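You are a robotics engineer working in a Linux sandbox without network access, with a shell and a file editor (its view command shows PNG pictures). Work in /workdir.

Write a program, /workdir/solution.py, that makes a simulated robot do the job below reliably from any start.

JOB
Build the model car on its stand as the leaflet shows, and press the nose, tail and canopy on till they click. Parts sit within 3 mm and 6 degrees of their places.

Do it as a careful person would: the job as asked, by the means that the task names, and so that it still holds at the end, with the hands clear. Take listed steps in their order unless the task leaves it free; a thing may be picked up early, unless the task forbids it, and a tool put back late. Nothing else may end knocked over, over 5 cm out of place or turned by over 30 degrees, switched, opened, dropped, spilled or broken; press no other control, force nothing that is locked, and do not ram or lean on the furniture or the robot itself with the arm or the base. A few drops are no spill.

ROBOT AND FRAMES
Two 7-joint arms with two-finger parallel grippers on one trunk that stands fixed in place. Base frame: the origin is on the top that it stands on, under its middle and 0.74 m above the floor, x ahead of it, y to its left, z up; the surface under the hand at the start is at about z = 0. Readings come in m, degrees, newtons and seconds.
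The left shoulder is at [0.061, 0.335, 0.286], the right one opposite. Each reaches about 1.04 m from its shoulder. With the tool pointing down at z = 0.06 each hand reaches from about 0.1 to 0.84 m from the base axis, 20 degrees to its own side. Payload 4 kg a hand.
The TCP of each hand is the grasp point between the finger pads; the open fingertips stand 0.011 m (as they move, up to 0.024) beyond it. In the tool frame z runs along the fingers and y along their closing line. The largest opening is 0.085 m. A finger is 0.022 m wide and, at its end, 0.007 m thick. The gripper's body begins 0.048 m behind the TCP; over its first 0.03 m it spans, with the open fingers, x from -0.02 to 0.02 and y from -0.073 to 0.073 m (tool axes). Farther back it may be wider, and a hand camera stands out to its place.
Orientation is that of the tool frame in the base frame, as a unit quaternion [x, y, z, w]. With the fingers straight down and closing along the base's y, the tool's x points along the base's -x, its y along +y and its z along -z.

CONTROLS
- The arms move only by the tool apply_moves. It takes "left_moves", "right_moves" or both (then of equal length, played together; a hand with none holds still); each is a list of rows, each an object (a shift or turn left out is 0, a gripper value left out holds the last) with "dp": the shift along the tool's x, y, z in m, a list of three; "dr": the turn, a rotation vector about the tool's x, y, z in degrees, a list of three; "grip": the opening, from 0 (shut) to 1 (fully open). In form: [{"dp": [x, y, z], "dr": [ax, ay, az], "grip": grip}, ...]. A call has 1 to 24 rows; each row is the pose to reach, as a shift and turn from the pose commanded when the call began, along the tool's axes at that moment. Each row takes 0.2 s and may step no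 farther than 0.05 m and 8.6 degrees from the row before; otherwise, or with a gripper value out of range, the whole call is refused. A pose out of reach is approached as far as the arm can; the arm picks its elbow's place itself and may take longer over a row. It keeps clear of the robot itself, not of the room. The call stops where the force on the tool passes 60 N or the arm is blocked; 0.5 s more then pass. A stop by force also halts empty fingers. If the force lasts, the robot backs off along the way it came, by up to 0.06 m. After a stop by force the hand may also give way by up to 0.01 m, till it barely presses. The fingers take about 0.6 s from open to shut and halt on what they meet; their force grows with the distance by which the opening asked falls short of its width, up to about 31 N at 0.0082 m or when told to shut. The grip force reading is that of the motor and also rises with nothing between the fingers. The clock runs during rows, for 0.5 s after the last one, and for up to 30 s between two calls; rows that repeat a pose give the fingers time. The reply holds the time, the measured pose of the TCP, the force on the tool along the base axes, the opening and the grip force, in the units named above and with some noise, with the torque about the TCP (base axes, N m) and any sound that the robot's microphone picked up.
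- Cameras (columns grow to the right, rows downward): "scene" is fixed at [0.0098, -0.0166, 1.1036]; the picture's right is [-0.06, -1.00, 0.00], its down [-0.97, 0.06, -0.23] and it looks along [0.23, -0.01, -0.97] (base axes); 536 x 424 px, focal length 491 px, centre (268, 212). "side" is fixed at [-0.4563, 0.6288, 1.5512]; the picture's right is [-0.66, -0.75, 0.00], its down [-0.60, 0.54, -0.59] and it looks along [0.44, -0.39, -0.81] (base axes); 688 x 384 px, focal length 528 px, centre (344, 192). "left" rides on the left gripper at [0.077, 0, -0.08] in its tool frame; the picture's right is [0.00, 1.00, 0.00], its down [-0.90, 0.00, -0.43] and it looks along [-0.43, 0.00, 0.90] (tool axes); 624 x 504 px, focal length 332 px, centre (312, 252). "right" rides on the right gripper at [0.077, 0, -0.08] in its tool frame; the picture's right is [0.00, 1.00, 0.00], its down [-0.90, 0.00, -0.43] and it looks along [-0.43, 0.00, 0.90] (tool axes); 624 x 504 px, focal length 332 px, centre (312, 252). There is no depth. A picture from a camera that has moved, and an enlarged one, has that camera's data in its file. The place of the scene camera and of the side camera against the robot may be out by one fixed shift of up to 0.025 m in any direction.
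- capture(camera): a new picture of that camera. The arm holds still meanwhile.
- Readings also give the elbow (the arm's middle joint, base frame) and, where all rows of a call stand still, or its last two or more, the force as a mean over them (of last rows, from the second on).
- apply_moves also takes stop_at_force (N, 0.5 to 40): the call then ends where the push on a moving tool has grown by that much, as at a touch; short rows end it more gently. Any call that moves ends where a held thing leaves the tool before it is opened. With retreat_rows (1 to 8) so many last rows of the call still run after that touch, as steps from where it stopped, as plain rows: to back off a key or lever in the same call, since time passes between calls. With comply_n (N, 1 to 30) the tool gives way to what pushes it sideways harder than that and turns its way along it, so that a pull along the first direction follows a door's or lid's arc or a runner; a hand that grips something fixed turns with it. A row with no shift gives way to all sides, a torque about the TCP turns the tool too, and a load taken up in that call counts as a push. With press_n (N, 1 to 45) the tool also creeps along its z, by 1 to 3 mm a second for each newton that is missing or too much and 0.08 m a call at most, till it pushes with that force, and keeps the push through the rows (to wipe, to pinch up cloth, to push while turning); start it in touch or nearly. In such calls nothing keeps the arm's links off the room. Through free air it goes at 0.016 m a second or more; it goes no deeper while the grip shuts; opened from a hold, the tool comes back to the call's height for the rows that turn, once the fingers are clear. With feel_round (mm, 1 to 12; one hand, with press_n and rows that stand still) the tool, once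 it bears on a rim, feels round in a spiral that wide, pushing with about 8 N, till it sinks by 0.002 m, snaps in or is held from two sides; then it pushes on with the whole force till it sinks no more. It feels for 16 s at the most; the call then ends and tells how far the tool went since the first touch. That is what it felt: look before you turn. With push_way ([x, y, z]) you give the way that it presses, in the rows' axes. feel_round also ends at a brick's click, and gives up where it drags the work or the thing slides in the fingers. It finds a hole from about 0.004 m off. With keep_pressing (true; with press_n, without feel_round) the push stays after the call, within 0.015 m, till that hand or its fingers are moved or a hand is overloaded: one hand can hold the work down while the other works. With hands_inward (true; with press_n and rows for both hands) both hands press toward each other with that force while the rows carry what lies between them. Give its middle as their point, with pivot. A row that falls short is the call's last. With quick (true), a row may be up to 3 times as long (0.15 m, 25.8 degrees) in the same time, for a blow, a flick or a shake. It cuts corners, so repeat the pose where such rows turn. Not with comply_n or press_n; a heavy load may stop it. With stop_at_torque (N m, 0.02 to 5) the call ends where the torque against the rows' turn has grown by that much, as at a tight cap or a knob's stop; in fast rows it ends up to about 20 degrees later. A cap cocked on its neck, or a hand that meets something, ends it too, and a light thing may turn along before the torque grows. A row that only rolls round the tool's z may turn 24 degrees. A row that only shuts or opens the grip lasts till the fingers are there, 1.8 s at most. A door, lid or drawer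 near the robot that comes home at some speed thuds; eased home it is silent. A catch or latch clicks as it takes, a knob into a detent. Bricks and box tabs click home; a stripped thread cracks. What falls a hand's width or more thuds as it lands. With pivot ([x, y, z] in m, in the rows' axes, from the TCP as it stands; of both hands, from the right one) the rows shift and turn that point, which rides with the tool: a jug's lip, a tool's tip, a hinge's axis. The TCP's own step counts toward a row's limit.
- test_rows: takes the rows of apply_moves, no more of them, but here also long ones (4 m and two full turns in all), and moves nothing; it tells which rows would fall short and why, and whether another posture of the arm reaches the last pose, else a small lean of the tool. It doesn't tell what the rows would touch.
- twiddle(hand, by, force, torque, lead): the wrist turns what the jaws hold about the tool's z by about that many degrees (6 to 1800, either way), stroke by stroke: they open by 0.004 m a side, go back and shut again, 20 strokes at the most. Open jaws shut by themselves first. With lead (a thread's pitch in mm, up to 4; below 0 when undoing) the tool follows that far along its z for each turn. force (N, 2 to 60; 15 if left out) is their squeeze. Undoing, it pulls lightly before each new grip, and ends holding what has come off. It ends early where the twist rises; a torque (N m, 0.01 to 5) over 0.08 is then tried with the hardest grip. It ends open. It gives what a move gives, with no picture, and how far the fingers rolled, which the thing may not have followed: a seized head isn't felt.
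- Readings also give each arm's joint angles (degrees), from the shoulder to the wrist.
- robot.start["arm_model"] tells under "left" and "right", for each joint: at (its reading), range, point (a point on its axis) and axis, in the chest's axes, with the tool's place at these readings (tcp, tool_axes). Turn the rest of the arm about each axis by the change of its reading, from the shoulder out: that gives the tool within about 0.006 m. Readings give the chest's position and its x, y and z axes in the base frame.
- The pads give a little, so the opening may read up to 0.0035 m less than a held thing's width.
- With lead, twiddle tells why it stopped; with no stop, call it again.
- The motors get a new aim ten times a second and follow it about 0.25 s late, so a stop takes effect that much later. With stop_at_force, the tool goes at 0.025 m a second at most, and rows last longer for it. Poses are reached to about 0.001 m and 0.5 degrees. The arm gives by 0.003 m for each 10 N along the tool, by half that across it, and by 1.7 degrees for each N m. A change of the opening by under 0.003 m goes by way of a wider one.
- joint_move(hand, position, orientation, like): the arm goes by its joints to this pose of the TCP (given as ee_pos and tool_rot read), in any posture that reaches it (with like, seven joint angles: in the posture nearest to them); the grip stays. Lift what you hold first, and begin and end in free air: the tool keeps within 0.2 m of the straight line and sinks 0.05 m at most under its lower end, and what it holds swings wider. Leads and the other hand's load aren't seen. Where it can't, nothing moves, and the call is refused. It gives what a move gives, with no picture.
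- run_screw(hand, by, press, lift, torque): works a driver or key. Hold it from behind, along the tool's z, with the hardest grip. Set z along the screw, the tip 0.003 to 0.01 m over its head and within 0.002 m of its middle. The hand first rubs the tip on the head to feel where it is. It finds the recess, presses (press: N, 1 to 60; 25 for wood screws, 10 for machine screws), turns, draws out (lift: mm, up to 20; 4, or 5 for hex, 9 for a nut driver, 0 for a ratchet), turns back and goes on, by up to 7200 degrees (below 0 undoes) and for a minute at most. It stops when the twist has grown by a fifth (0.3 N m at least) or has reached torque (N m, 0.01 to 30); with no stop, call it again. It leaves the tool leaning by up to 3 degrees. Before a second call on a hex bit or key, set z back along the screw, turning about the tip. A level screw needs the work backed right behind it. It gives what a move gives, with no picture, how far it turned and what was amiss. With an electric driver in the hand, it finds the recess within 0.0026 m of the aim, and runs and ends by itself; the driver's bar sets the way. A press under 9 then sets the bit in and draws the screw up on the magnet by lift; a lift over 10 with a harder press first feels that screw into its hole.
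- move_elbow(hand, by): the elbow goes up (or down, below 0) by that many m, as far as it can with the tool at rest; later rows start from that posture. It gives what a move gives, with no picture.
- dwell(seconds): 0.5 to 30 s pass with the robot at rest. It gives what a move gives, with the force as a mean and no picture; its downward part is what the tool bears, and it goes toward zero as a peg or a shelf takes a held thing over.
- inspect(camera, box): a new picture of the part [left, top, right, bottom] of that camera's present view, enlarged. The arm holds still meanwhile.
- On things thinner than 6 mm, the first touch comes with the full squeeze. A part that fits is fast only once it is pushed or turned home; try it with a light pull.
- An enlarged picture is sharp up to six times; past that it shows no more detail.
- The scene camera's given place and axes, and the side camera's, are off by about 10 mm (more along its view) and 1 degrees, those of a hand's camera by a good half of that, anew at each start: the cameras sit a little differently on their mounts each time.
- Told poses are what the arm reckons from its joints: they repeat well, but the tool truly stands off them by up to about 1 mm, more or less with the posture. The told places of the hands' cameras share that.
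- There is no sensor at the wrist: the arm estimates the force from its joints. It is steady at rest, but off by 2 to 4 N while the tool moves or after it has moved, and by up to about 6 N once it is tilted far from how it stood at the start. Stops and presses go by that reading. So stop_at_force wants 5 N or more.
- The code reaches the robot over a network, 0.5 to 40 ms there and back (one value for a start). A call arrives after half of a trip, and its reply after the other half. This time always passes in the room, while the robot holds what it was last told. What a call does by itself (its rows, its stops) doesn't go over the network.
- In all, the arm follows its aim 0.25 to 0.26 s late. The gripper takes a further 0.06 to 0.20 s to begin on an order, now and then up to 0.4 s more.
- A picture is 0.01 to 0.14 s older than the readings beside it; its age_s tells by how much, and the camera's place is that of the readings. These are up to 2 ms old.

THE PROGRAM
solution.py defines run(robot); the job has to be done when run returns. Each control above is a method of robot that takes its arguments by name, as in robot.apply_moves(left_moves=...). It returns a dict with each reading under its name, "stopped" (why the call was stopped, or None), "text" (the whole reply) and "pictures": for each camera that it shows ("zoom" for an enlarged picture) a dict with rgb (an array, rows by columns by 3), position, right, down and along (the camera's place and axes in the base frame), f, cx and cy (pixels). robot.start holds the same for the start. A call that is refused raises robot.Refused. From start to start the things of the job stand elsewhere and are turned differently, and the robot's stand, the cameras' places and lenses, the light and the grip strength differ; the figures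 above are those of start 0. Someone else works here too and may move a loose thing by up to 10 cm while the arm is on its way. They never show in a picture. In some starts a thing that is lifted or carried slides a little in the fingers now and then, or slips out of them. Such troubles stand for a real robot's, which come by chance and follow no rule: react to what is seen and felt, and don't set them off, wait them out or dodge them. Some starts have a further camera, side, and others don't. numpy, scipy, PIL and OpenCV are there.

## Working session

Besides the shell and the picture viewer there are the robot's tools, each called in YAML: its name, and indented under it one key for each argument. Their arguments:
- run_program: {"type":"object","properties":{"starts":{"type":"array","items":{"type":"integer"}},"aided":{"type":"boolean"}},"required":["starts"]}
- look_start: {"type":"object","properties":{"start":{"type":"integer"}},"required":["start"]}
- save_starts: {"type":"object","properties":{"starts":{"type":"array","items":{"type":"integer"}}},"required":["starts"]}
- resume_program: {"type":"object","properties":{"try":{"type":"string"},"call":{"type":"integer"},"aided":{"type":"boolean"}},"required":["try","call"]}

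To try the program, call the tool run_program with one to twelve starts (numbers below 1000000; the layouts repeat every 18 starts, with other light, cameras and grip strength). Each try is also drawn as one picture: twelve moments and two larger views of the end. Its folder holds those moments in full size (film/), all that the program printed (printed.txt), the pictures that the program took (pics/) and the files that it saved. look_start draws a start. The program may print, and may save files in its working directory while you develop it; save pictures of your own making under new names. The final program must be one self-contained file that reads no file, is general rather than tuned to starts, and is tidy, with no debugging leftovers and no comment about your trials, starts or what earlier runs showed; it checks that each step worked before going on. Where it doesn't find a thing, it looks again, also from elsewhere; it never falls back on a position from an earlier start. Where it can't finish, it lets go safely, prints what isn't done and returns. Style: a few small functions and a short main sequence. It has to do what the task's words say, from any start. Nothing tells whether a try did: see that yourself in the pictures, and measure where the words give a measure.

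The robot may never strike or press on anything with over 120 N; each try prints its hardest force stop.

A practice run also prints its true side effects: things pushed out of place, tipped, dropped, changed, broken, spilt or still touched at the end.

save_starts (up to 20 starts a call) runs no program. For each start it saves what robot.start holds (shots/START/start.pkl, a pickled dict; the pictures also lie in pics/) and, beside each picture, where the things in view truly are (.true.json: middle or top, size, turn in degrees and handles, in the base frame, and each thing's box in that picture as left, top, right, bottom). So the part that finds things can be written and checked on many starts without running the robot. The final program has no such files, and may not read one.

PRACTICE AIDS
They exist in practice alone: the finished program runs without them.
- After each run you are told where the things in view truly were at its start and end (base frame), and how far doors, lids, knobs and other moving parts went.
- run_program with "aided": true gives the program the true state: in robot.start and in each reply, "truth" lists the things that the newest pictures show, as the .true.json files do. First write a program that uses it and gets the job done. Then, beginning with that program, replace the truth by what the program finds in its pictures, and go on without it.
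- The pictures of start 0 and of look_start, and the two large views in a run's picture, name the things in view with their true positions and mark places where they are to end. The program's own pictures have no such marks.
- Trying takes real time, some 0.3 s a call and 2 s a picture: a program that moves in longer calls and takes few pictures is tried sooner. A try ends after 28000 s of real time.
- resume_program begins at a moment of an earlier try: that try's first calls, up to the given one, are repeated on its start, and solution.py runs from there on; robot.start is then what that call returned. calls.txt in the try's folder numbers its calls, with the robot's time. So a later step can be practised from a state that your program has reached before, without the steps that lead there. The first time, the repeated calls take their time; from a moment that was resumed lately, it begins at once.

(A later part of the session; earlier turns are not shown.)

```bash
cd /workdir && cat src/1_geometry.py src/2_models.py
```

```text
"""Builds the model car on its stand, in the order of the leaflet.

Each part has a small solid model whose edges are fitted to the hand cameras' pictures: to find
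it, to see how it sits in the fingers, and to check it on the car. Poses are 4 x 4 matrices in m.
The car's frame lies on the table under the stand's middle, x to the car's front and z up.
"""
from bisect import bisect_left
from contextlib import suppress
from dataclasses import dataclass, replace
from functools import cache, cached_property
from itertools import cycle, islice, product

import cv2
import numpy as np
from numpy.linalg import inv, norm
from scipy.optimize import least_squares
from scipy.spatial import ConvexHull, KDTree
from scipy.spatial.transform import Rotation

MM = 0.001
X, Y, Z = np.eye(3)
SIDES = (1, -1)


class Setback(Exception):
    """A step did not work; it may be tried again after a new look."""


class OutOfReach(Setback):
    """The arm could not follow its rows, though nothing stopped it."""


# ---------------------------------------------------------------- geometry

def pose(position=(0, 0, 0), rotation=np.eye(3)):
    matrix = np.eye(4)
    matrix[:3, :3], matrix[:3, 3] = rotation, position
    return matrix


def turn(axis, degrees, about=(0, 0, 0)):
    rotation = cv2.Rodrigues(np.radians(degrees) * np.asarray(axis, float))[0]
    return pose(about - rotation @ about, rotation)


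def twist(vector, about=(0, 0, 0)):
    """The motion given as a shift and a rotation vector."""
    return pose(vector[:3]) @ turn(vector[3:], np.degrees(1), about)


def frame(position, z, x):
    """The pose with this z axis whose x axis is nearest to the given one."""
    z = unit(z)
    y = unit(np.cross(z, x))
    return pose(position, np.column_stack([np.cross(y, z), y, z]))


def unit(vectors):
    return vectors / (norm(vectors, axis=-1, keepdims=True) + 1e-12)


def apply(matrix, points):
    return points @ matrix[:3, :3].T + matrix[:3, 3]


def rotation_vector(matrix):
    return Rotation.from_matrix(matrix[..., :3, :3]).as_rotvec(degrees=True)


def angle_between(first, second):
    return norm(rotation_vector(inv(first) @ second), axis=-1)


def between(start, end, share):
    step = inv(start) @ end
    return start @ pose(step[:3, 3] * share) @ turn(rotation_vector(step), share)


class Shape:
    """A union of convex pieces, each given by its corners in mm."""

    def __init__(self, pieces, crease=24):
        self.hulls = [ConvexHull(np.asarray(piece) * MM) for piece in pieces]
        self.corners = np.vstack([hull.points[hull.vertices] for hull in self.hulls])
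        self.centre, self.half = (self.corners.min(0) + self.corners.max(0)) / 2, np.ptp(self.corners, axis=0) / 2
        self.radius = norm(self.corners - self.centre, axis=1).max()
        planes = [np.unique(hull.equations.round(6), axis=0) for hull in self.hulls]
        self.planes = np.vstack(planes).astype(np.float32)
        self.firsts = np.cumsum([0] + [len(p) for p in planes[:-1]])
        self.crease = np.cos(np.radians(crease))

    def heights(self, points):
        return points.astype(np.float32) @ self.planes[:, :3].T + self.planes[:, 3]

    def distance(self, points):
        """Roughly how far the points lie outside (below 0: inside)."""
        return np.maximum.reduceat(self.heights(points), self.firsts, 1).min(1)

    def hides(self, points, eye, grow=-0.03 * MM):
        """Which points' lines of sight to the eye pass through the shape."""
        near, far = self.heights(points) - np.float32(grow), self.heights(eye) - np.float32(grow)
        crossing, entering = near / (near - far + np.float32(1e-12)), near > far
        enter = np.maximum.reduceat(np.where(entering, crossing, 0), self.firsts, 1)
        leave = np.minimum.reduceat(np.where(entering, 1, crossing), self.firsts, 1)
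        return (enter < leave).any(1)

    @cached_property
    def ridges(self):
        """Points along all edges, less the seams between pieces; their directions, and their faces' normals."""
        found = []
        for hull in self.hulls:
            for (face, k), other in np.ndenumerate(hull.neighbors):
                (start, end), (a, b) = hull.points[np.delete(hull.simplices[face], k)], hull.equations[[face, other], :3]
                if other > face and a @ b < 0.99995:
                    points = np.linspace(start, end, 2 * int(norm(end - start) / MM) + 3)[1::2]
                    found += [(point, unit(end - start), a, b) for point in points]
        points, _, a, b = ridges = np.swapaxes(found, 0, 1)
        above, *beside = (self.distance(points + way * 0.1 * MM) < 0 for way in (a + b, 3 * a - b, 3 * b - a))
        return ridges[:, above | ~np.any(beside, axis=0)]

    def outline(self, eye, count):
        """Up to that many points, and their directions, along the contours and creases that the eye sees."""
        points, ways, a, b = self.ridges
        first, second = ((eye - points) * self.ridges[2:]).sum(2) > 0
        shown = np.flatnonzero((first != second) | first & ((a * b).sum(1) < self.crease))
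        shown = shown[np.linspace(0, len(shown) - 1, min(count, len(shown))).astype(int)]
        shown = shown[~self.hides(points[shown], eye)]
        return points[shown], ways[shown]

    @cached_property
    def cloud(self):
        """Points all over the surface, a few mm apart."""
        points = [self.corners]
        for triangle in np.vstack([hull.points[hull.simplices] for hull in self.hulls]):
            steps = int(np.ptp(triangle, axis=0).max() / (1.5 * MM)) + 1
            a, b = np.triu_indices(steps + 1)
            points.append(np.column_stack([a, b - a, steps - b]) @ triangle / steps)
        points = np.vstack(points)
        return points[np.unique(np.rint(points / (2.5 * MM)), axis=0, return_index=True)[1]]

    @cached_property
    def rests(self):
        """The directions in the shape that can point up while it lies still."""
        faces = ConvexHull(self.corners).equations
        weight = np.average([hull.points.mean(0) for hull in self.hulls], 0, [hull.volume for hull in self.hulls])
        found = []
        for up in -faces[np.argsort(-faces[:, :3] @ weight - faces[:, 3]), :3]:
            leaned = unit(up + 0.2 * np.array(list(product((0, 1, -1), repeat=3))))
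            heights = ((weight - self.corners) @ leaned.T).max(0)
            if heights[0] < heights.min() + 0.03 * MM and all(up @ other < 0.97 for other in found):
                found.append(up)
        return found


@dataclass(eq=False)
class Body:
    """A shape at a pose, and how clearly it was seen there."""
    shape: Shape
    pose: np.ndarray
    score: float = 1

    @property
    def centre(self):
        return apply(self.pose, self.shape.centre)

    @property
    def corners(self):
        return apply(self.pose, self.shape.corners)

    @property
    def cloud(self):
        return apply(self.pose, self.shape.cloud)

    def moved(self, motion):
        return replace(self, pose=motion @ self.pose)

    def reversed(self, axis):
        """The part turned half round on one of its own axes, with its core staying in place."""
        return replace(self, pose=self.pose @ turn(axis, 180, self.shape.core.centre))

    def clearance(self, points, most=0.01):
        """How far the nearest of the points lies outside, up to that much."""
        local = self.pose[:3, :3].T @ points.T - (self.pose[:3, 3] @ self.pose[:3, :3])[:, None]
        near = (abs(local - self.shape.centre[:, None]) < self.shape.half[:, None] + most).all(0)
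        return self.shape.distance(local[:, near].T).min(initial=most)

    def hides(self, points, eye, grow):
        rays = unit(points - eye)
        hidden = norm(np.cross(rays, self.centre - eye), axis=1) < self.shape.radius + grow
        if hidden.any():
            back = inv(self.pose)
            hidden[hidden] = self.shape.hides(apply(back, points[hidden]), apply(back, eye), grow)
        return hidden
# ---------------------------------------------------------------- the kit and the hand, in mm

def box(xs, ys, zs):
    """A box's corners; a single number stands for that much to either side."""
    return np.array(list(product(*[(-s, s) if np.isscalar(s) else s for s in (xs, ys, zs)])), float)


def block(x, y, half_x, half_y, bottom, top, bevel=1.6):
    """A box with bevelled upper edges."""
    return np.vstack([box(half_x, half_y, (bottom, top - bevel)),
                      box(half_x - bevel, half_y - bevel, (top,))]) + (x, y, 0)


def socket(x, y, half_x, half_y):
    """The mouth of a hole in a part's underside, as a thin plate."""
    return box(half_x, half_y, (-0.1, 1)) + (x, y, 0)


def both_sides(points):
    return np.vstack([points, np.multiply(points, (1, -1, 1))])


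def lathe(profile, facets=24):
    """A round piece about the y axis, from pairs of y and radius."""
    angles = np.arange(facets) * 2 * np.pi / facets
    return np.array([(r * np.cos(a), y, r * np.sin(a)) for y, r in profile for a in angles])


def rod(start, end, radius):
    ring = Rotation.align_vectors([np.subtract(end, start)], [Y])[0].apply(lathe([(0, radius)], 8))
    return np.vstack([ring + start, ring + end])


def flank(x, side, top):
    """One side of the bodywork's cross-section."""
    return [(x, side - 2, 0), (x, side, 6), (x, side, top - 5.8), (x, side - 0.9, top - 3),
            (x, side - 3.4, top - 0.7), (x, side - 7, top)]


def shell(sections):
    """The nose or tail from its cross-sections, and its wheel arch."""
    xs, sides, _ = zip(*sections)
    rim = [(22 + 19.5 * np.cos(a), 6.5 + 19.5 * np.sin(a), 0.15) for a in np.linspace(0, np.pi, 13)]
    arch = [(x, np.interp(x, xs, sides) + out, z) for x, z, out in rim + [(2.5, 0, -1.85), (41.5, 0, -1.85)]]
    return [both_sides([point for section in sections for point in flank(*section)]), both_sides(arch)]


def chassis_pieces():
    pieces = [box(100, 31, (34, 40)), block(36.1, 0, 3, 8, 50, 56.7), block(-36.1, 0, 3, 4, 50, 56.7)]
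    prong = [(9, 40), (9, 54), (5.85, 54), (3.35, 51.4), (3.35, 40)]
    for s in SIDES:
        half = [box(50, (31, 44), (34, 40)), box((43.75, 49.3), 29, (40, 67.4)), block(94.1, 0, 4, 13, 40, 53),
                box((31.1, 41), 20, (40, 50)), box((26.1, 27.6), 21.5, (40, 44)), box(26.1, (20, 21.5), (40, 44))]
        for t in SIDES:
            half.append(block(30, 37.5 * t, 6, 2.5, 40, 50))
            half += [np.array([(72 + u * x, t * y, z) for x, z in prong for y in (23, 31)]) for u in SIDES]
        pieces += [piece * (s, s, 1) for piece in half]
    return pieces


@dataclass(eq=False)
class Grasp:
    """The tool's pose in a part's frame, the width between the fingers, and a cost for how weakly it holds."""
    tool: np.ndarray
    width: float
    cost: float = 0


class Part(Shape):
    """A kind of loose part, upright and facing along x. All its pieces have the colour, or only the first so many.

    A hold is (point between the pads, closing line, width, how far the fingertips may pass that point).
    The twins are the turns after which the part looks the same.
    """

    def __init__(self, name, colour, pieces, holds, crease=24, reversible=False, coloured=None):
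        super().__init__(pieces, crease)
        self.core, self.coloured = Shape(pieces[:1]), Shape(pieces[:coloured])
        self.name, self.colour, self.holds, self.reversible = name, colour, holds, reversible
        self.twins = [np.eye(4)] + [turn(Z, 180)] * reversible

    @cached_property
    def grasps(self):
        """The holds, come at from all round their closing lines; wide contact near the part's middle costs least."""
        grasps = []
        for hold, tilt, short in product(self.holds, range(-180, 180, 15), (0, 1.5, 3, 5, 7, 9)):
            point, closing, width, reach = np.multiply(hold[0], MM), unit(np.array(hold[1])), hold[2] * MM, hold[3]
            along = apply(turn(closing, tilt), frame((0, 0, 0), closing, 0.001 * X - Z)[:3, 0])
            tool = frame(point + along * ((reach - short) * MM - fingertip(width)), along, np.cross(closing, along))
            x, y, z = apply(inv(tool), self.cloud).T
            within = (abs(x) < 11 * MM) & (z < fingertip(width) - 0.9 * MM) & (z > fingertip(width) - 37 * MM)
            touched = min((self.cloud[within & (side * y > width / 2 - 0.8 * MM)] for side in SIDES), key=len)
            if len(touched) >= 5 and hand_at(tool, width + 3 * MM).clearance(self.cloud) > 0.5 * MM:
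                lever = norm(np.cross(touched.mean(0) - self.centre, closing))
                cost = 1.5 * (hold is not self.holds[0]) + 0.4 * short + (20 + 2 * lever / MM) / len(touched)
                grasps += [Grasp(tool @ turn(Z, roll), width, cost) for roll in (0, 180)]
        return grasps


BOARD = Shape([box(400, (-110, 190), (0, 12))])
STAND = Shape([box(125, 62, (12, 28))])
CHASSIS = Shape(chassis_pieces())
WHEELS = Part('wheel set', 'amber',
              [lathe([(-16, 5), (-15, 6), (15, 6), (16, 5)], 16), lathe([(-34, 3), (34, 3)], 16)]
              + [lathe([(34 * s, 16), (35.5 * s, 17.5), (44 * s, 17.5), (45.5 * s, 16)], 32) for s in SIDES],
              [((0, 0, 0), turn(Y, roll)[:3, 0], 12, 5) for roll in (0, 30, -30)], crease=50, reversible=True, coloured=1)
WHEELS.rests, WHEELS.twins = [Z], [twin @ turn(Y, roll) for twin in WHEELS.twins for roll in (0, 30, -30)]
BATTERY = Part('battery block', 'blue',
               [np.vstack([block(0, 0, 24, 18, 0.6, 10, 0.5), box(23.4, 17.4, (0,))])]
               + [box(0.45, 16.3, (9, 10.2)) + (x, 0, 0) for x in (-12, 0, 12)],
               [((x, 0, 5), Y, 36, 2) for x in (0, 17, -17)] + [((0, 0, 5), X, 48, 2)], reversible=True)
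FLOOR = Part('cabin floor', 'beige',
             [np.vstack([box(43, 27, (1.3, 8)), box(41.7, 25.7, (0,))]), block(32, 0, 3, 12, 8, 15.3)]
             + [block(-12, 11.5 * s, 6, 4, 8, 14.3) for s in SIDES]
             + [socket(36, 0, 3.25, 8.25), socket(-36, 0, 3.25, 4.25)],
             [((x, 0, 5), Y, 54, 3.5) for x in (0, 30, -30)])
SEAT = Part('seat', 'amber',
            [block(0, 0, 14, 9, 0, 9.5, 1.5), socket(-1, 0, 6.35, 4.35),
             both_sides([(-13.9, 9, 8.5), (-5.8, 9, 8.5), (-18, 9, 24), (-11.5, 9, 24), (-19, 5, 30), (-14, 5, 30)])],
            [((-13, 0, 19), (0.95, 0, 0.3), 7, 6), ((-5, 0, 10), Y, 18, 7), ((8, 0, 5), Y, 18, 3)])
DASHBOARD = Part('dashboard', 'dark',
                 [block(0, 0, 7, 24, 0, 15, 2), socket(0, 0, 3.25, 12.25), box((-10.5, -7), (6, 17.2), (12.3, 13.7)),
                  lathe([(-0.7, 6.6), (0, 7), (0.7, 6.6)], 12)[:, [1, 0, 2]] + (-10.8, 11.6, 13)],
                 [((-2, 0, 8), Y, 48, 5), ((0, -10, 8), X, 14, 5), ((0, -19, 6), X, 14, 3)])
PANEL = Part('side panel', 'orange',
             [[point for x in (-49.5, 49.5) for point in flank(x, 8, 35) + [(x, -8, 0), (x, -8, 35)]],
              box(6, (7, 8.3), (23.4, 25.6))] + [socket(30 * s, -0.5, 6.25, 2.75) for s in SIDES],
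             [((x, 0, z), Y, 16, 5) for x, z in ((0, 27), (12, 27), (-12, 27), (12, 6), (-12, 6), (30, 8), (-30, 8))]
             + [((x, -1, 17.5), Z, 35, 5) for x in (0, 16, -16, 30, -30)], crease=50)
PANEL.rests = [Z, -Z, Y, -Y]
NOSE = Part('nose', 'orange', shell([(0, 46, 35), (22, 46, 33.7), (40, 45, 29.6), (52, 41.5, 24), (58, 35, 17.2)]),
            [((29, 0, 26.1), (58, 0, -17.8), 60.7, 7)] + [((29, y, 10), X, 58, 3) for y in (0, 22, -22)]
            + [((12, y, 17.5), Z, 35, 6) for y in (28, -28)], crease=50)
TAIL = Part('tail', 'orange',
            [piece * (-1, 1, 1) for piece in shell([(0, 46, 35), (40, 46, 35), (54, 43, 34), (58, 38, 31)])]
            + [block(-43, 22 * s, 5, 2, 34.8, 41.4, 1.2) for s in SIDES],
            [((-29, y, z), X, 58, 5) for y, z in ((0, 27), (24, 10), (-24, 10))]
            + [((-20, y, 17.5), Z, 35, 10) for y in (37, -37)], crease=50)
CANOPY = Part('canopy', 'orange',
              [block(-9, 0, 23, 24.5, 27.4, 30, 2.5), np.vstack([box(49.4, 29.4, (1.4, 9.5)), box(47.9, 27.9, (0,))])]
              + [rod((x, 28.4 * s, 9.4), (top, 23.5 * s, 27.5), 1.2)
                 for x, top in ((48.5, 13), (-48.5, -31)) for s in SIDES],
              [((x, 0, 7), Y, 58.8, 2.5) for x in (-3, 34, -34)] + [((-9, 22 * s, 15), Z, 30, 10) for s in SIDES],
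              crease=50, coloured=1)
WING = Part('rear wing', 'dark',
            [np.vstack([box(12, 42, (13.5, 16.5)), box(9, 42, (18,))])]
            + [box(8.5, (17.2 * s, 26.8 * s), (0, 13.5)) for s in SIDES]
            + [socket(0, 22 * s, 5.25, 2.25) for s in SIDES],
            [((0, 0, 15), X, 24, 6), ((0, 0, 4), Y, 53.6, 5)] + [((0, 22 * s, 5), X, 17, 5) for s in SIDES],
            crease=50, reversible=True)


@dataclass(eq=False)
class Step:
    """A part's place in the car's frame, the height over it from which it is guided, and a point to press it at."""
    part: Part
    position: tuple
    guided: float
    top: tuple
    yaw: float = 0
    clicks: bool = False

    @property
    def place(self):
        return pose(np.multiply(self.position, MM)) @ turn(Z, self.yaw)


LEAFLET = [Step(WHEELS, (72, 0, 46.5), 9, (-3, 0, 6)), Step(WHEELS, (-72, 0, 46.5), 9, (3, 0, 6)),
           Step(BATTERY, (0, 0, 40), 3.5, (0, 0, 10)),
           Step(FLOOR, (0, 0, 50), 4.5, (10, 0, 8)),
           Step(SEAT, (-11, 11.5, 58), 4.5, (10, 0, 9.5)), Step(SEAT, (-11, -11.5, 58), 4.5, (10, 0, 9.5)),
           Step(DASHBOARD, (32, 0, 58), 5, (0, -6, 15)),
           Step(PANEL, (0, 38, 40), 8, (0, 0, 35)), Step(PANEL, (0, -38, 40), 8, (0, 0, 35), yaw=180),
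           Step(NOSE, (50, 0, 40), 10, (33, 0, 33), clicks=True), Step(TAIL, (-50, 0, 40), 10, (-35, 0, 35), clicks=True),
           Step(CANOPY, (0, 0, 67.4), 6, (-3, 0, 30), clicks=True),
           Step(WING, (-93, 0, 75), 4.5, (0, 0, 18))]
WRIST_AND_CAMERA = Shape([box((-53, 45), 45, (-310, -84)), box((40, 98), 16, (-125, -80)), box((40, 80), 45, (-162, -140))])


@cache
def assembly(count):
    """The stand and the chassis with so many of the leaflet's parts on them."""
    mounted = [apply(step.place, hull.points) / MM for step in LEAFLET[:count] for hull in step.part.hulls]
    return Shape([STAND.corners / MM, *chassis_pieces(), *mounted], crease=40)


def fingertip(opening):
    """How far the fingertips stand beyond the TCP (m): they swing forward as they shut."""
    return np.sqrt(0.0568 ** 2 - (opening / 2 - 0.0054) ** 2) - 0.032


@cache
def hand_shape(opening):
    """The gripper in the tool's frame, at an opening in whole mm."""
    tip, pad = fingertip(opening * MM) / MM, opening / 2
    finger = [box(11, (pad, pad + 7.5), (tip - 38, tip)), box(8, (pad + 7, pad + 13), (tip - 42, tip - 6.5)),
              np.vstack([box(15, (pad, pad + 28), (tip - 38,)), box(20, (pad, 62 + pad / 4), (tip - 80, tip - 104)),
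                         box(20, (pad, pad + 32), (tip - 48,))])]
    return Shape([piece * (1, s, 1) for piece in finger for s in SIDES] + [box(20, 42, (-100, -48))])


def hand_at(tool, opening):
    return Body(hand_shape(round(opening / MM)), tool)
```

```bash
cd /workdir && cat src/5_arm.py src/7_plan.py
```

```text
# ---------------------------------------------------------------- the arms

CAMERA = frame((0.077, 0, -0.08), np.array([-0.43, 0, 0.903]), Y)
WRIST = 0.31
FULLY_OPEN = 0.085
BACK_OFF = pose(-0.07 * Z)


def downward(position, heading):
    """The tool pointing straight down, with its camera on the side given in degrees about z."""
    return pose(position) @ turn(Z, heading) @ turn(X, 180)


def raised(tools, height):
    tools = np.array(tools)
    tools[..., 2, 3] = np.maximum(tools[..., 2, 3], height)
    return tools


class Linkage:
    """An arm's joints, to tell which poses it can take."""

    def __init__(self, model, chest):
        self.zero, self.limits = np.radians(model['at']), np.add(model['range'], np.outer((0, 0, 0, 0, 5, 5, 10), SIDES))
        self.pivots, self.axes = np.add(model['point'], chest), unit(np.array(model['axis']))
        self.zero_tool = frame(np.add(model['tcp'], chest), np.array(model['tool_axes'][2]), model['tool_axes'][0])

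    def forward(self, angles):
        """For rows of joint angles (rad): the tool's poses, and the joints' places and axes."""
        chain, places, axes = np.tile(np.eye(4), (len(angles), 1, 1)), [], []
        for pivot, axis, change in zip(self.pivots, self.axes, (angles - self.zero).T):
            places.append(chain[:, :3, :3] @ pivot + chain[:, :3, 3])
            axes.append(chain[:, :3, :3] @ axis)
            link = np.tile(np.eye(4), (len(angles), 1, 1))
            link[:, :3, :3] = Rotation.from_rotvec(np.outer(change, axis)).as_matrix()
            link[:, :3, 3] = pivot - link[:, :3, :3] @ pivot
            chain = chain @ link
        return chain @ self.zero_tool, np.stack(places, 1), np.stack(axes, 1)

    def postures(self, tools):
        """Elbow-up joint angles for tool poses, and the degrees left till a limit or the robot itself is met."""
        tools = np.reshape(tools, (-1, 4, 4))
        wrists = tools[:, :3, 3] - WRIST * tools[:, :3, 2]
        angles = np.tile(np.radians([0, 25, 0, 90, 0, 60, 0]), (len(tools), 1))
        angles[:, 0] = np.arctan2(*(wrists - self.pivots[0]).T[1::-1]) * self.axes[0, 2]
        for round_ in range(16):
            reached, places, axes = self.forward(angles)
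            wrist = reached[:, :3, 3] - WRIST * reached[:, :3, 2]
            turns = np.radians(rotation_vector(tools @ inv(reached)))
            if round_ == 0:
                angles[:, 6] = (turns * axes[:, 6]).sum(1)
                continue
            error = np.hstack([wrists - wrist, 0.3 * turns])
            effect = np.concatenate([np.cross(axes, wrist[:, None] - places), 0.3 * axes], 2)
            effect[:, 2] = 0
            step = (effect @ np.linalg.solve(effect.swapaxes(1, 2) @ effect + 1e-4 * np.eye(6), error[..., None]))[..., 0]
            angles += step / np.maximum(1, 2 * np.abs(step).max(1, keepdims=True))
        angles = (np.degrees(angles) + 180) % 360 - 180
        spare = np.minimum(angles - self.limits[:, 0], self.limits[:, 1] - angles).min(1)
        spans = np.linspace(wrists, (wrists + self.pivots[0]) / 2, 8)[..., :2]
        room = 300 * np.minimum(norm(spans, axis=-1) - 0.08, norm(spans - self.pivots[0, :2] * (1, -1), axis=-1) - 0.13)
        spare = np.min([spare, angles[:, 3] - 20, room[0], np.maximum(room.min(0), 3)], axis=0)
        return angles, np.where(norm(error, axis=1) < 0.002, spare, -90)


class Arm:
    """One arm with its gripper and camera.

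    Its offsets bring the told places of its tool and camera into line with each other and with the other arm's,
    and its mount corrects how the camera sits. What it holds is a body in the tool's frame. It travels above
    the skyline. Its troubles are the goals at which something went wrong.
    """

    def __init__(self, robot, name, sounds):
        self.robot, self.name, self.reply, self.sounds = robot, name, robot.start, sounds
        self.side = 1 if name == 'left' else -1
        self.linkage = Linkage(robot.start['arm_model'][name], robot.start['chest position'])
        self.tool_offset, self.camera_offset, self.mount, self.board_colour = np.zeros(3), np.zeros(3), np.eye(4), None
        self.held, self.held_width, self.skyline, self.troubles = None, 0, 0.1, []
        self.aim = self.goal = self.tool

    def reading(self, what):
        return np.array(self.reply[f'{self.name}_{what}'])

    @property
    def tool(self):
        return pose(self.reading('ee_pos') + self.tool_offset, Rotation.from_quat(self.reading('tool_rot')).as_matrix())

    @property
    def opening(self):
        return float(self.reading('width'))

    def shift_readings(self, shift):
        self.tool_offset, self.aim = self.tool_offset + shift, pose(shift) @ self.aim

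    def strain(self, tools):
        """How awkward it is to take each pose, and to back off and rise from it; endless where that can't be done."""
        tools = np.reshape(tools, (-1, 4, 4))
        costs, fair = np.full(len(tools), np.inf), tools[:, 2, 2] < -0.3
        if fair.any():
            low = np.array([tools[fair], tools[fair] @ BACK_OFF])
            spare = self.linkage.postures([low, raised(low, 0.17)])[1].reshape(4, -1).min(0)
            costs[fair] = np.where(spare > 2, 30 / spare, np.inf)
        for trouble in self.troubles:
            costs += (norm((tools - trouble)[:, :2, 3], axis=1) < 0.08) * (1 + 5 * (angle_between(trouble, tools) < 20))
        return costs + 6 * (1 + tools[:, 2, 2]) + 40 * np.maximum(-self.side * tools[:, 1, 3] - 0.1, 0)

    def call(self, control, **arguments):
        """Runs one of the robot's controls and notes what was heard; gives the reply."""
        try:
            reply = control(**arguments)
        except self.robot.Refused as refusal:
            raise Setback(f'the {self.name} arm refused: {refusal}') from refusal
        self.sounds += [line for line in reply['text'].splitlines() if line.startswith('heard')]
        return reply

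    def follow(self, path, opening=None, **options):
        """Moves through the poses, a row each; gives why it stopped early, if it did."""
        grip = {} if opening is None else {'grip': float(np.clip(opening / FULLY_OPEN, 0, 1))}
        for first in range(0, len(path), 24):
            steps = inv(self.aim) @ np.array(path[first:first + 24])
            rows = [{'dp': step[:3, 3].tolist(), 'dr': rotation_vector(step).tolist(), **grip} for step in steps]
            self.reply = self.call(self.robot.apply_moves, **{f'{self.name}_moves': rows}, **options)
            if stopped := self.arrive(self.aim @ steps[-1]):
                return stopped
        return None

    def arrive(self, aim):
        """Takes note of where a move ended and whether the part is still held; gives why it fell short, if it did."""
        stopped = self.reply['stopped'] or ('out of reach' if 'out of reach' in self.reply['text'] else None)
        self.aim = self.tool if stopped else aim
        if self.name == 'right' and self.reading('elbow')[1] < -0.5: log('  wide', self.reading('elbow'), self.tool[:3, 3], self.tool[:3, 2], self.reading('joint angles'))
        if stopped: log('  stopped', self.name, stopped[:150], self.reading('force'), self.tool[:3, 3])
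        if self.held and ('left the tool' in (stopped or '') or self.opening < min(self.held_width - 4 * MM, 4 * MM)):
            name, self.held = self.held.shape.name, None
            raise Setback(f'the {name} slipped out of the fingers')
        return stopped

    def glide(self, waypoints, opening=None, pace=1.0):
        """Moves through free air along the waypoints, easing in and out, and comes to rest."""
        poses = np.array([self.aim, *waypoints])
        steps = inv(poses[:-1]) @ poses[1:]
        rows = np.maximum(norm(steps[:, :3, 3], axis=1) / 0.045, norm(rotation_vector(steps), axis=1) / 8) / pace
        marks = np.concatenate([[0], np.cumsum(rows + 1e-6)])
        speeds = np.array([0.4] + [1] * int(marks[-1] + 0.95) + [0.5, 0.15, 0])
        places = np.interp(np.cumsum(speeds) / speeds.sum() * marks[-1], marks, np.arange(len(marks)))
        legs = np.minimum(places.astype(int), len(steps) - 1)
        stopped = self.follow([between(poses[k], poses[k + 1], at - k) for k, at in zip(legs, places)], opening)
        if stopped or norm((self.tool - self.aim)[:3, 3]) > 5 * MM or angle_between(self.tool, self.aim) > 3:
            log('  short', self.name, (self.tool - self.aim)[:3, 3] / MM, self.reading('joint angles'), self.reading('force'))
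            self.aim = self.tool
            raise Setback(stopped) if self.reply['stopped'] else OutOfReach(f'the {self.name} arm fell short')
        self.aim = between(self.aim, self.tool, 0.4)

    def creep(self, goal, force, speed=0.01):
        """Moves slowly to the goal, or till it meets that force; gives how far from the goal it ended."""
        rows = max(norm((goal - self.aim)[:3, 3]) / (0.2 * speed), angle_between(goal, self.aim) / 3)
        self.follow([between(self.aim, goal, share) for share in np.linspace(0, 1, int(rows) + 2)[1:]], stop_at_force=force)
        return norm((goal - self.tool)[:3, 3])

    def aloft(self, tools):
        """The poses, raised till the hand and what it holds are above the skyline."""
        lowest = (np.array(tools)[..., 2, :3] @ self.held.corners.T).min(-1) if self.held else -0.05
        return raised(tools, self.skyline - np.minimum(lowest, -0.03))

    def travel(self, goal, opening=None):
        """Goes up, across as the joints would swing, and down to the goal. If that is barred, goes by the joints."""
        self.goal, (start, end) = goal, self.aloft([self.aim, goal])
        first, last = self.linkage.postures([start, end])[0]
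        across, joints, _ = self.linkage.forward(np.radians(np.linspace(first, last, 12)))
        log('  elbow', self.name, self.reading('elbow'), joints[0, 3])
        across[:, 2, 3] = np.linspace(start[2, 3], end[2, 3], 12)
        across[:, 0, 3] = np.minimum(across[:, 0, 3], max(start[0, 3], end[0, 3], 0.35))
        try:
            if np.abs(first - self.reading('joint angles')).max() < 100:
                return self.glide([start, *self.aloft(across[1:-1]), end, goal], opening)
            self.glide([pose(0.05 * Z) @ start])
        except OutOfReach:
            pass
        log('  swing', first, self.reading('joint angles'))
        self.swing(pose(0.05 * Z) @ end, last)
        return self.glide([goal], opening)

    def swing(self, goal, angles):
        """Changes the arm's posture on the way to the goal."""
        self.reply = self.call(self.robot.joint_move, hand=self.name, position=(goal[:3, 3] - self.tool_offset).tolist(),
                               orientation=Rotation.from_matrix(goal[:3, :3]).as_quat().tolist(), like=angles.tolist())
        if stopped := self.arrive(goal):
            raise Setback(stopped)

    def take(self, body, grasp):
        """Moves the open fingers round the body and shuts them on it."""
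        tool = body.pose @ grasp.tool
        self.glide([tool @ pose(-0.055 * Z)], grasp.width + SPREAD, pace=0.4)
        if self.creep(tool, 10, speed=0.025) > 3 * MM:
            log('  short', (inv(tool) @ self.tool)[:3, 3] / MM, self.reading('joint angles'), self.reading('force'))
            raise Setback(f'something is in the way of the {body.shape.name}')
        self.follow([self.aim] * 2, 0)
        log('  gripped', self.opening, grasp.width, self.reading('finger_force'), self.reading('force'), (inv(self.tool) @ tool)[:3, 3] / MM)
        if abs(self.opening - grasp.width) > 4 * MM:
            self.let_go(max(self.opening, grasp.width) + SPREAD)
            raise Setback(f'the {body.shape.name} was not caught')
        self.held, self.held_width = body.moved(inv(self.tool)), max(self.opening, grasp.width)

    def let_go(self, opening):
        """Opens the fingers that far and backs off."""
        self.held = None
        self.follow([self.aim] * 2, opening)
        self.glide([self.aim @ BACK_OFF], pace=0.3)

    def look(self, points=None, border=0.0):
        """A picture from the hand, enlarged to these points and a border (m) round them."""
        setting = self.camera_offset, self.mount, [hand_at(self.tool, self.opening)], self.board_colour
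        if points is None:
            return View(self.call(self.robot.capture, camera=self.name)['pictures'][self.name], *setting)
        whole = View(self.robot.start['pictures'][self.name])
        whole.pose = self.tool @ CAMERA @ self.mount
        pixels = np.clip(whole.project(points), 0, whole.size)
        needed = np.ptp(pixels, axis=0) + 2 * border * whole.scale(points.mean(0))
        size = whole.size * np.clip((needed / whole.size).max(), 1 / 6, 0.98)
        corner = np.clip((pixels.min(0) + pixels.max(0) - size) / 2, 0, whole.size - size)
        reply = self.call(self.robot.inspect, camera=self.name, box=[round(value) for value in (*corner, *(corner + size))])
        return View(reply['pictures']['zoom'], *setting)
# ---------------------------------------------------------------- choosing grasps and places

SPREAD = 8 * MM
RELEASE = 4 * MM
ROBOT_FEET = np.array([(x + 0.055 * np.cos(a), y + 0.055 * np.sin(a), z)
                       for x, y in ((0.01, 0), (0.061, 0.335), (0.061, -0.335))
                       for a in np.arange(0, 6.28, 0.15) for z in np.arange(0, 0.4, 0.01)])


def cheapest(options, extra_cost, enough=12):
    """Of entries (cost, *option), an option that costs least with its extra cost, which is worked out only as needed."""
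    least, chosen = np.inf, None
    for cost, *option in sorted(options, key=lambda entry: entry[0]):
        if cost >= least or not enough:
            break
        total = cost + extra_cost(*option)
        enough -= bool(total < np.inf)
        if total < least:
            least, chosen = total, option
    return chosen


def tightness(gap):
    return 3 * MM / gap if gap > MM else np.inf


class Room:
    """The room that there is for a hand between the things on the bench, apart from one."""

    def __init__(self, bench, apart_from=None):
        clouds = [body.cloud for body in (bench.built, *bench.loose) if body is not apart_from]
        self.bench, self.points = bench, np.vstack([ROBOT_FEET, apply(bench.board, BOARD.ridges[0, ::3]), *clouds])

    def gap(self, tool, opening):
        """How far the hand keeps from the things, the ground, the leaflet, and the walls behind it and to the right."""
        hand = hand_at(tool, opening), Body(WRIST_AND_CAMERA, tool)
        corners = np.vstack([body.corners for body in hand])
        ahead, aside, up = (corners - self.bench.board[:3, 3]).T
        outer = np.minimum(np.where(up < 0.28, 0.2 + up / 2, 0.43) - ahead, 0.61 + aside).min()
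        gap = min(outer, self.bench.gap(corners))
        return gap if gap < 0 else min(gap, *(body.clearance(self.points) for body in hand))

    def holding_cost(self, tool, width):
        """How tight it is to come to this pose with open fingers and to shut them there, or the other way round."""
        cost = 0
        for back, opening in ((0, width), (0, width + SPREAD), (0.025, width + SPREAD), (0.06, FULLY_OPEN)):
            if cost < np.inf:
                cost = max(cost, tightness(self.gap(tool @ pose(-back * Z), opening)))
        return cost

    def release_height(self, tool, width, most):
        """How far above this pose, at which a part sits in its place, there is room to let go; endless if over most (mm)."""
        heights = np.arange(0, most + 0.1, 0.5) * MM if tool[2, 2] < -0.8 else ()
        first = bisect_left(heights, True, key=lambda height: all(
            self.gap(pose(height * Z) @ tool, opening) > 0.6 * MM for opening in (width + RELEASE, width)))
        return heights[first] if first < len(heights) else np.inf

    def free_spots(self, radius):
        """Points on the ground near the car with that much room round them, each with a cost."""
        spots = np.array(list(product(np.arange(-0.06, 0.15, 0.03), np.arange(-0.45, 0.46, 0.03), [0]))) + self.bench.board[:3, 3]
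        spots[:, 2] = self.bench.ground(spots)
        spare = KDTree(self.points[:, :2]).query(spots[:, :2])[0] - radius
        return [(0.1 / room + 5 * abs(spot[1]), spot) for room, spot in zip(spare, spots) if room > 0.005]


class Picks:
    """The ways for the arms to pick up one of these loose parts, each as (cost, arm, body, grasp)."""

    def __init__(self, bench, arms, bodies):
        self.bench, self.arms, self.part = bench, arms, bodies[0].shape
        self.rooms, self.costs, self.ways = {body: Room(bench, body) for body in bodies}, {}, []
        for arm, body in product(arms, bodies):
            strains = arm.strain(body.pose @ [grasp.tool for grasp in self.part.grasps])
            self.ways += [(strain + grasp.cost, arm, body, grasp)
                          for strain, grasp in zip(strains, self.part.grasps) if strain < np.inf]

    def cost(self, _, body, grasp):
        if (body, grasp) not in self.costs:
            self.costs[body, grasp] = self.rooms[body].holding_cost(body.pose @ grasp.tool, grasp.width)
        return self.costs[body, grasp]

    def to_mount(self, step):
        """The best pick after which the same hand can mount the part."""
        options = []
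        for arm, twin in product(self.arms, self.part.twins):
            ways, place = [way for way in self.ways if way[1] is arm], self.bench.car @ step.place @ twin
            strains = arm.strain([place @ grasp.tool for *_, grasp in ways]) if ways else []
            options += [(cost + strain + 6 * np.arccos(-0.999 * pick[2].tool[2, 2]), *pick, place) for (cost, *pick), strain in zip(ways, strains)]

        def extra_cost(arm, body, grasp, place):
            cost = self.cost(arm, body, grasp)
            return cost + (cost < np.inf and 400 * self.rooms[body].release_height(place @ grasp.tool, grasp.width, step.guided - 1.5))

        chosen = cheapest(options, extra_cost)
        return chosen and chosen[:3]

    def to_stand_up(self):
        """The best pick after which the same hand can set the part down upright."""
        return cheapest([way for way in self.ways if stands_it_up(self.part, way[3])], self.cost)

    def to_hand_over(self):
        """The best pick after which the other hand can take the part from above, followed by that second grasp."""
        seconds = [grasp for grasp in self.part.grasps if stands_it_up(self.part, grasp)]
        firm = [way for way in self.ways if way[3].cost < 9]
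        options = [(cost + second.cost + 8 * (1 + second.tool[2, 2]), *pick, second)
                   for (cost, *pick), second in product(firm, seconds) if -0.75 < pick[2].tool[:3, 2] @ second.tool[:3, 2] < 0.3]

        def extra_cost(arm, body, grasp, second):
            cost = self.cost(arm, body, grasp)
            cost += cost < np.inf and 2 * tightness(gap_between_hands(grasp, second) - MM)
            return cost + (cost < np.inf and plan_meeting(self.bench, arm, self.arms[arm.side > 0], grasp, second)[0])

        return cheapest(options, extra_cost)

    def to_shift(self):
        """The best pick of any kind."""
        return cheapest(self.ways, self.cost)


@cache
def stands_it_up(part, grasp):
    lowest = min(body.corners[:, 2].min() for body in (hand_at(grasp.tool, grasp.width + SPREAD), Body(WRIST_AND_CAMERA, grasp.tool)))
    return grasp.tool[2, 2] < -0.45 and lowest > part.corners[:, 2].min() + 2 * MM


def gap_between_hands(first, second):
    """How far two open hands keep from each other when they have these grasps on one part."""
    hands = [(hand_at(grasp.tool, grasp.width + SPREAD), hand_at(grasp.tool, grasp.width), Body(WRIST_AND_CAMERA, grasp.tool))
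             for grasp in (first, second)]
    return min(one.clearance(apply(other.pose, other.shape.ridges[0, ::2]))
               for ones, others in (hands, hands[::-1]) for one, other in product(ones, others))


def plan_meeting(bench, giver, taker, first, second):
    """The cost of the best place left of the car for passing a part from one grasp to the other, and the giver's pose there."""
    towards, back = first.tool[:3, 2], second.tool[:3, 2]
    middle = frame((first.tool + second.tool)[:3, 3] / 2, -towards - back, towards - back)
    parts = np.array([pose((x, bench.car[1, 3] + aside, 0.15)) @ turn(Z, yaw - 90 * giver.side) @ inv(middle)
                      for x, aside, yaw in product(bench.board[0, 3] + np.array([0.03, 0.09]), (0.18, 0.24), (-25, 0, 25))])
    costs = giver.strain(parts @ first.tool) + taker.strain(parts @ second.tool)
    return costs.min(), parts[costs.argmin()] @ first.tool


def plan_mount(bench, arm, step):
    """Which way round the held part goes into its place in the car's frame, and at what height to let go of it."""
    room, places = Room(bench), step.place @ step.part.twins

    def height(place):
        return room.release_height(bench.car @ place @ inv(arm.held.pose), arm.held_width, step.guided)

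    chosen = cheapest(zip(arm.strain(bench.car @ places @ inv(arm.held.pose)), places), lambda place: 400 * height(place))
    return chosen and (chosen[0], height(chosen[0]))


def plan_set_down(bench, arms, arm):
    """Where the held part can be set down: upright if that can be done, and so that the next pick gets it further."""
    room, part, options = Room(bench), arm.held.shape, []
    spots = room.free_spots(part.radius)
    later = np.minimum(arm.strain([downward(spot, 0) for _, spot in spots]), 15)
    spots = leading(((-cost - strain - 5 * norm(spot - arm.tool[:3, 3]), spot) for (cost, spot), strain in zip(spots, later)), 16)
    for up, yaw, (merit, spot) in product(part.rests, range(0, 360, 30), spots):
        body = resting(part, up, yaw)
        options.append((50 * (1 - up[2]) - merit, body.moved(pose(spot - (*body.centre[:2], body.corners[:, 2].min())))))
    strains = arm.strain([body.pose for _, body in options] @ inv(arm.held.pose))
    options = [(cost + strain, body) for (cost, body), strain in zip(options, strains)]

    def holding_cost(body):
        return room.holding_cost(pose(MM * Z) @ body.pose @ inv(arm.held.pose), arm.held_width)

    def leads_on(body):
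        picks = Picks(bench, arms, [body])
        return picks.to_mount(LEAFLET[bench.done]) if body.pose[2, 2] > 0.9 else picks.to_stand_up() or picks.to_hand_over()

    roomy = (body for cost, body in sorted(options, key=lambda entry: entry[0]) if cost + holding_cost(body) < np.inf)
    chosen = list(islice(filter(leads_on, islice(roomy, 0, 90, 3)), 1))
    chosen = chosen or cheapest(options, lambda body: min(holding_cost(body), 200), 500)
    if not chosen:
        raise Setback(f'there is nowhere to set the {part.name} down')
    return chosen[0]
```

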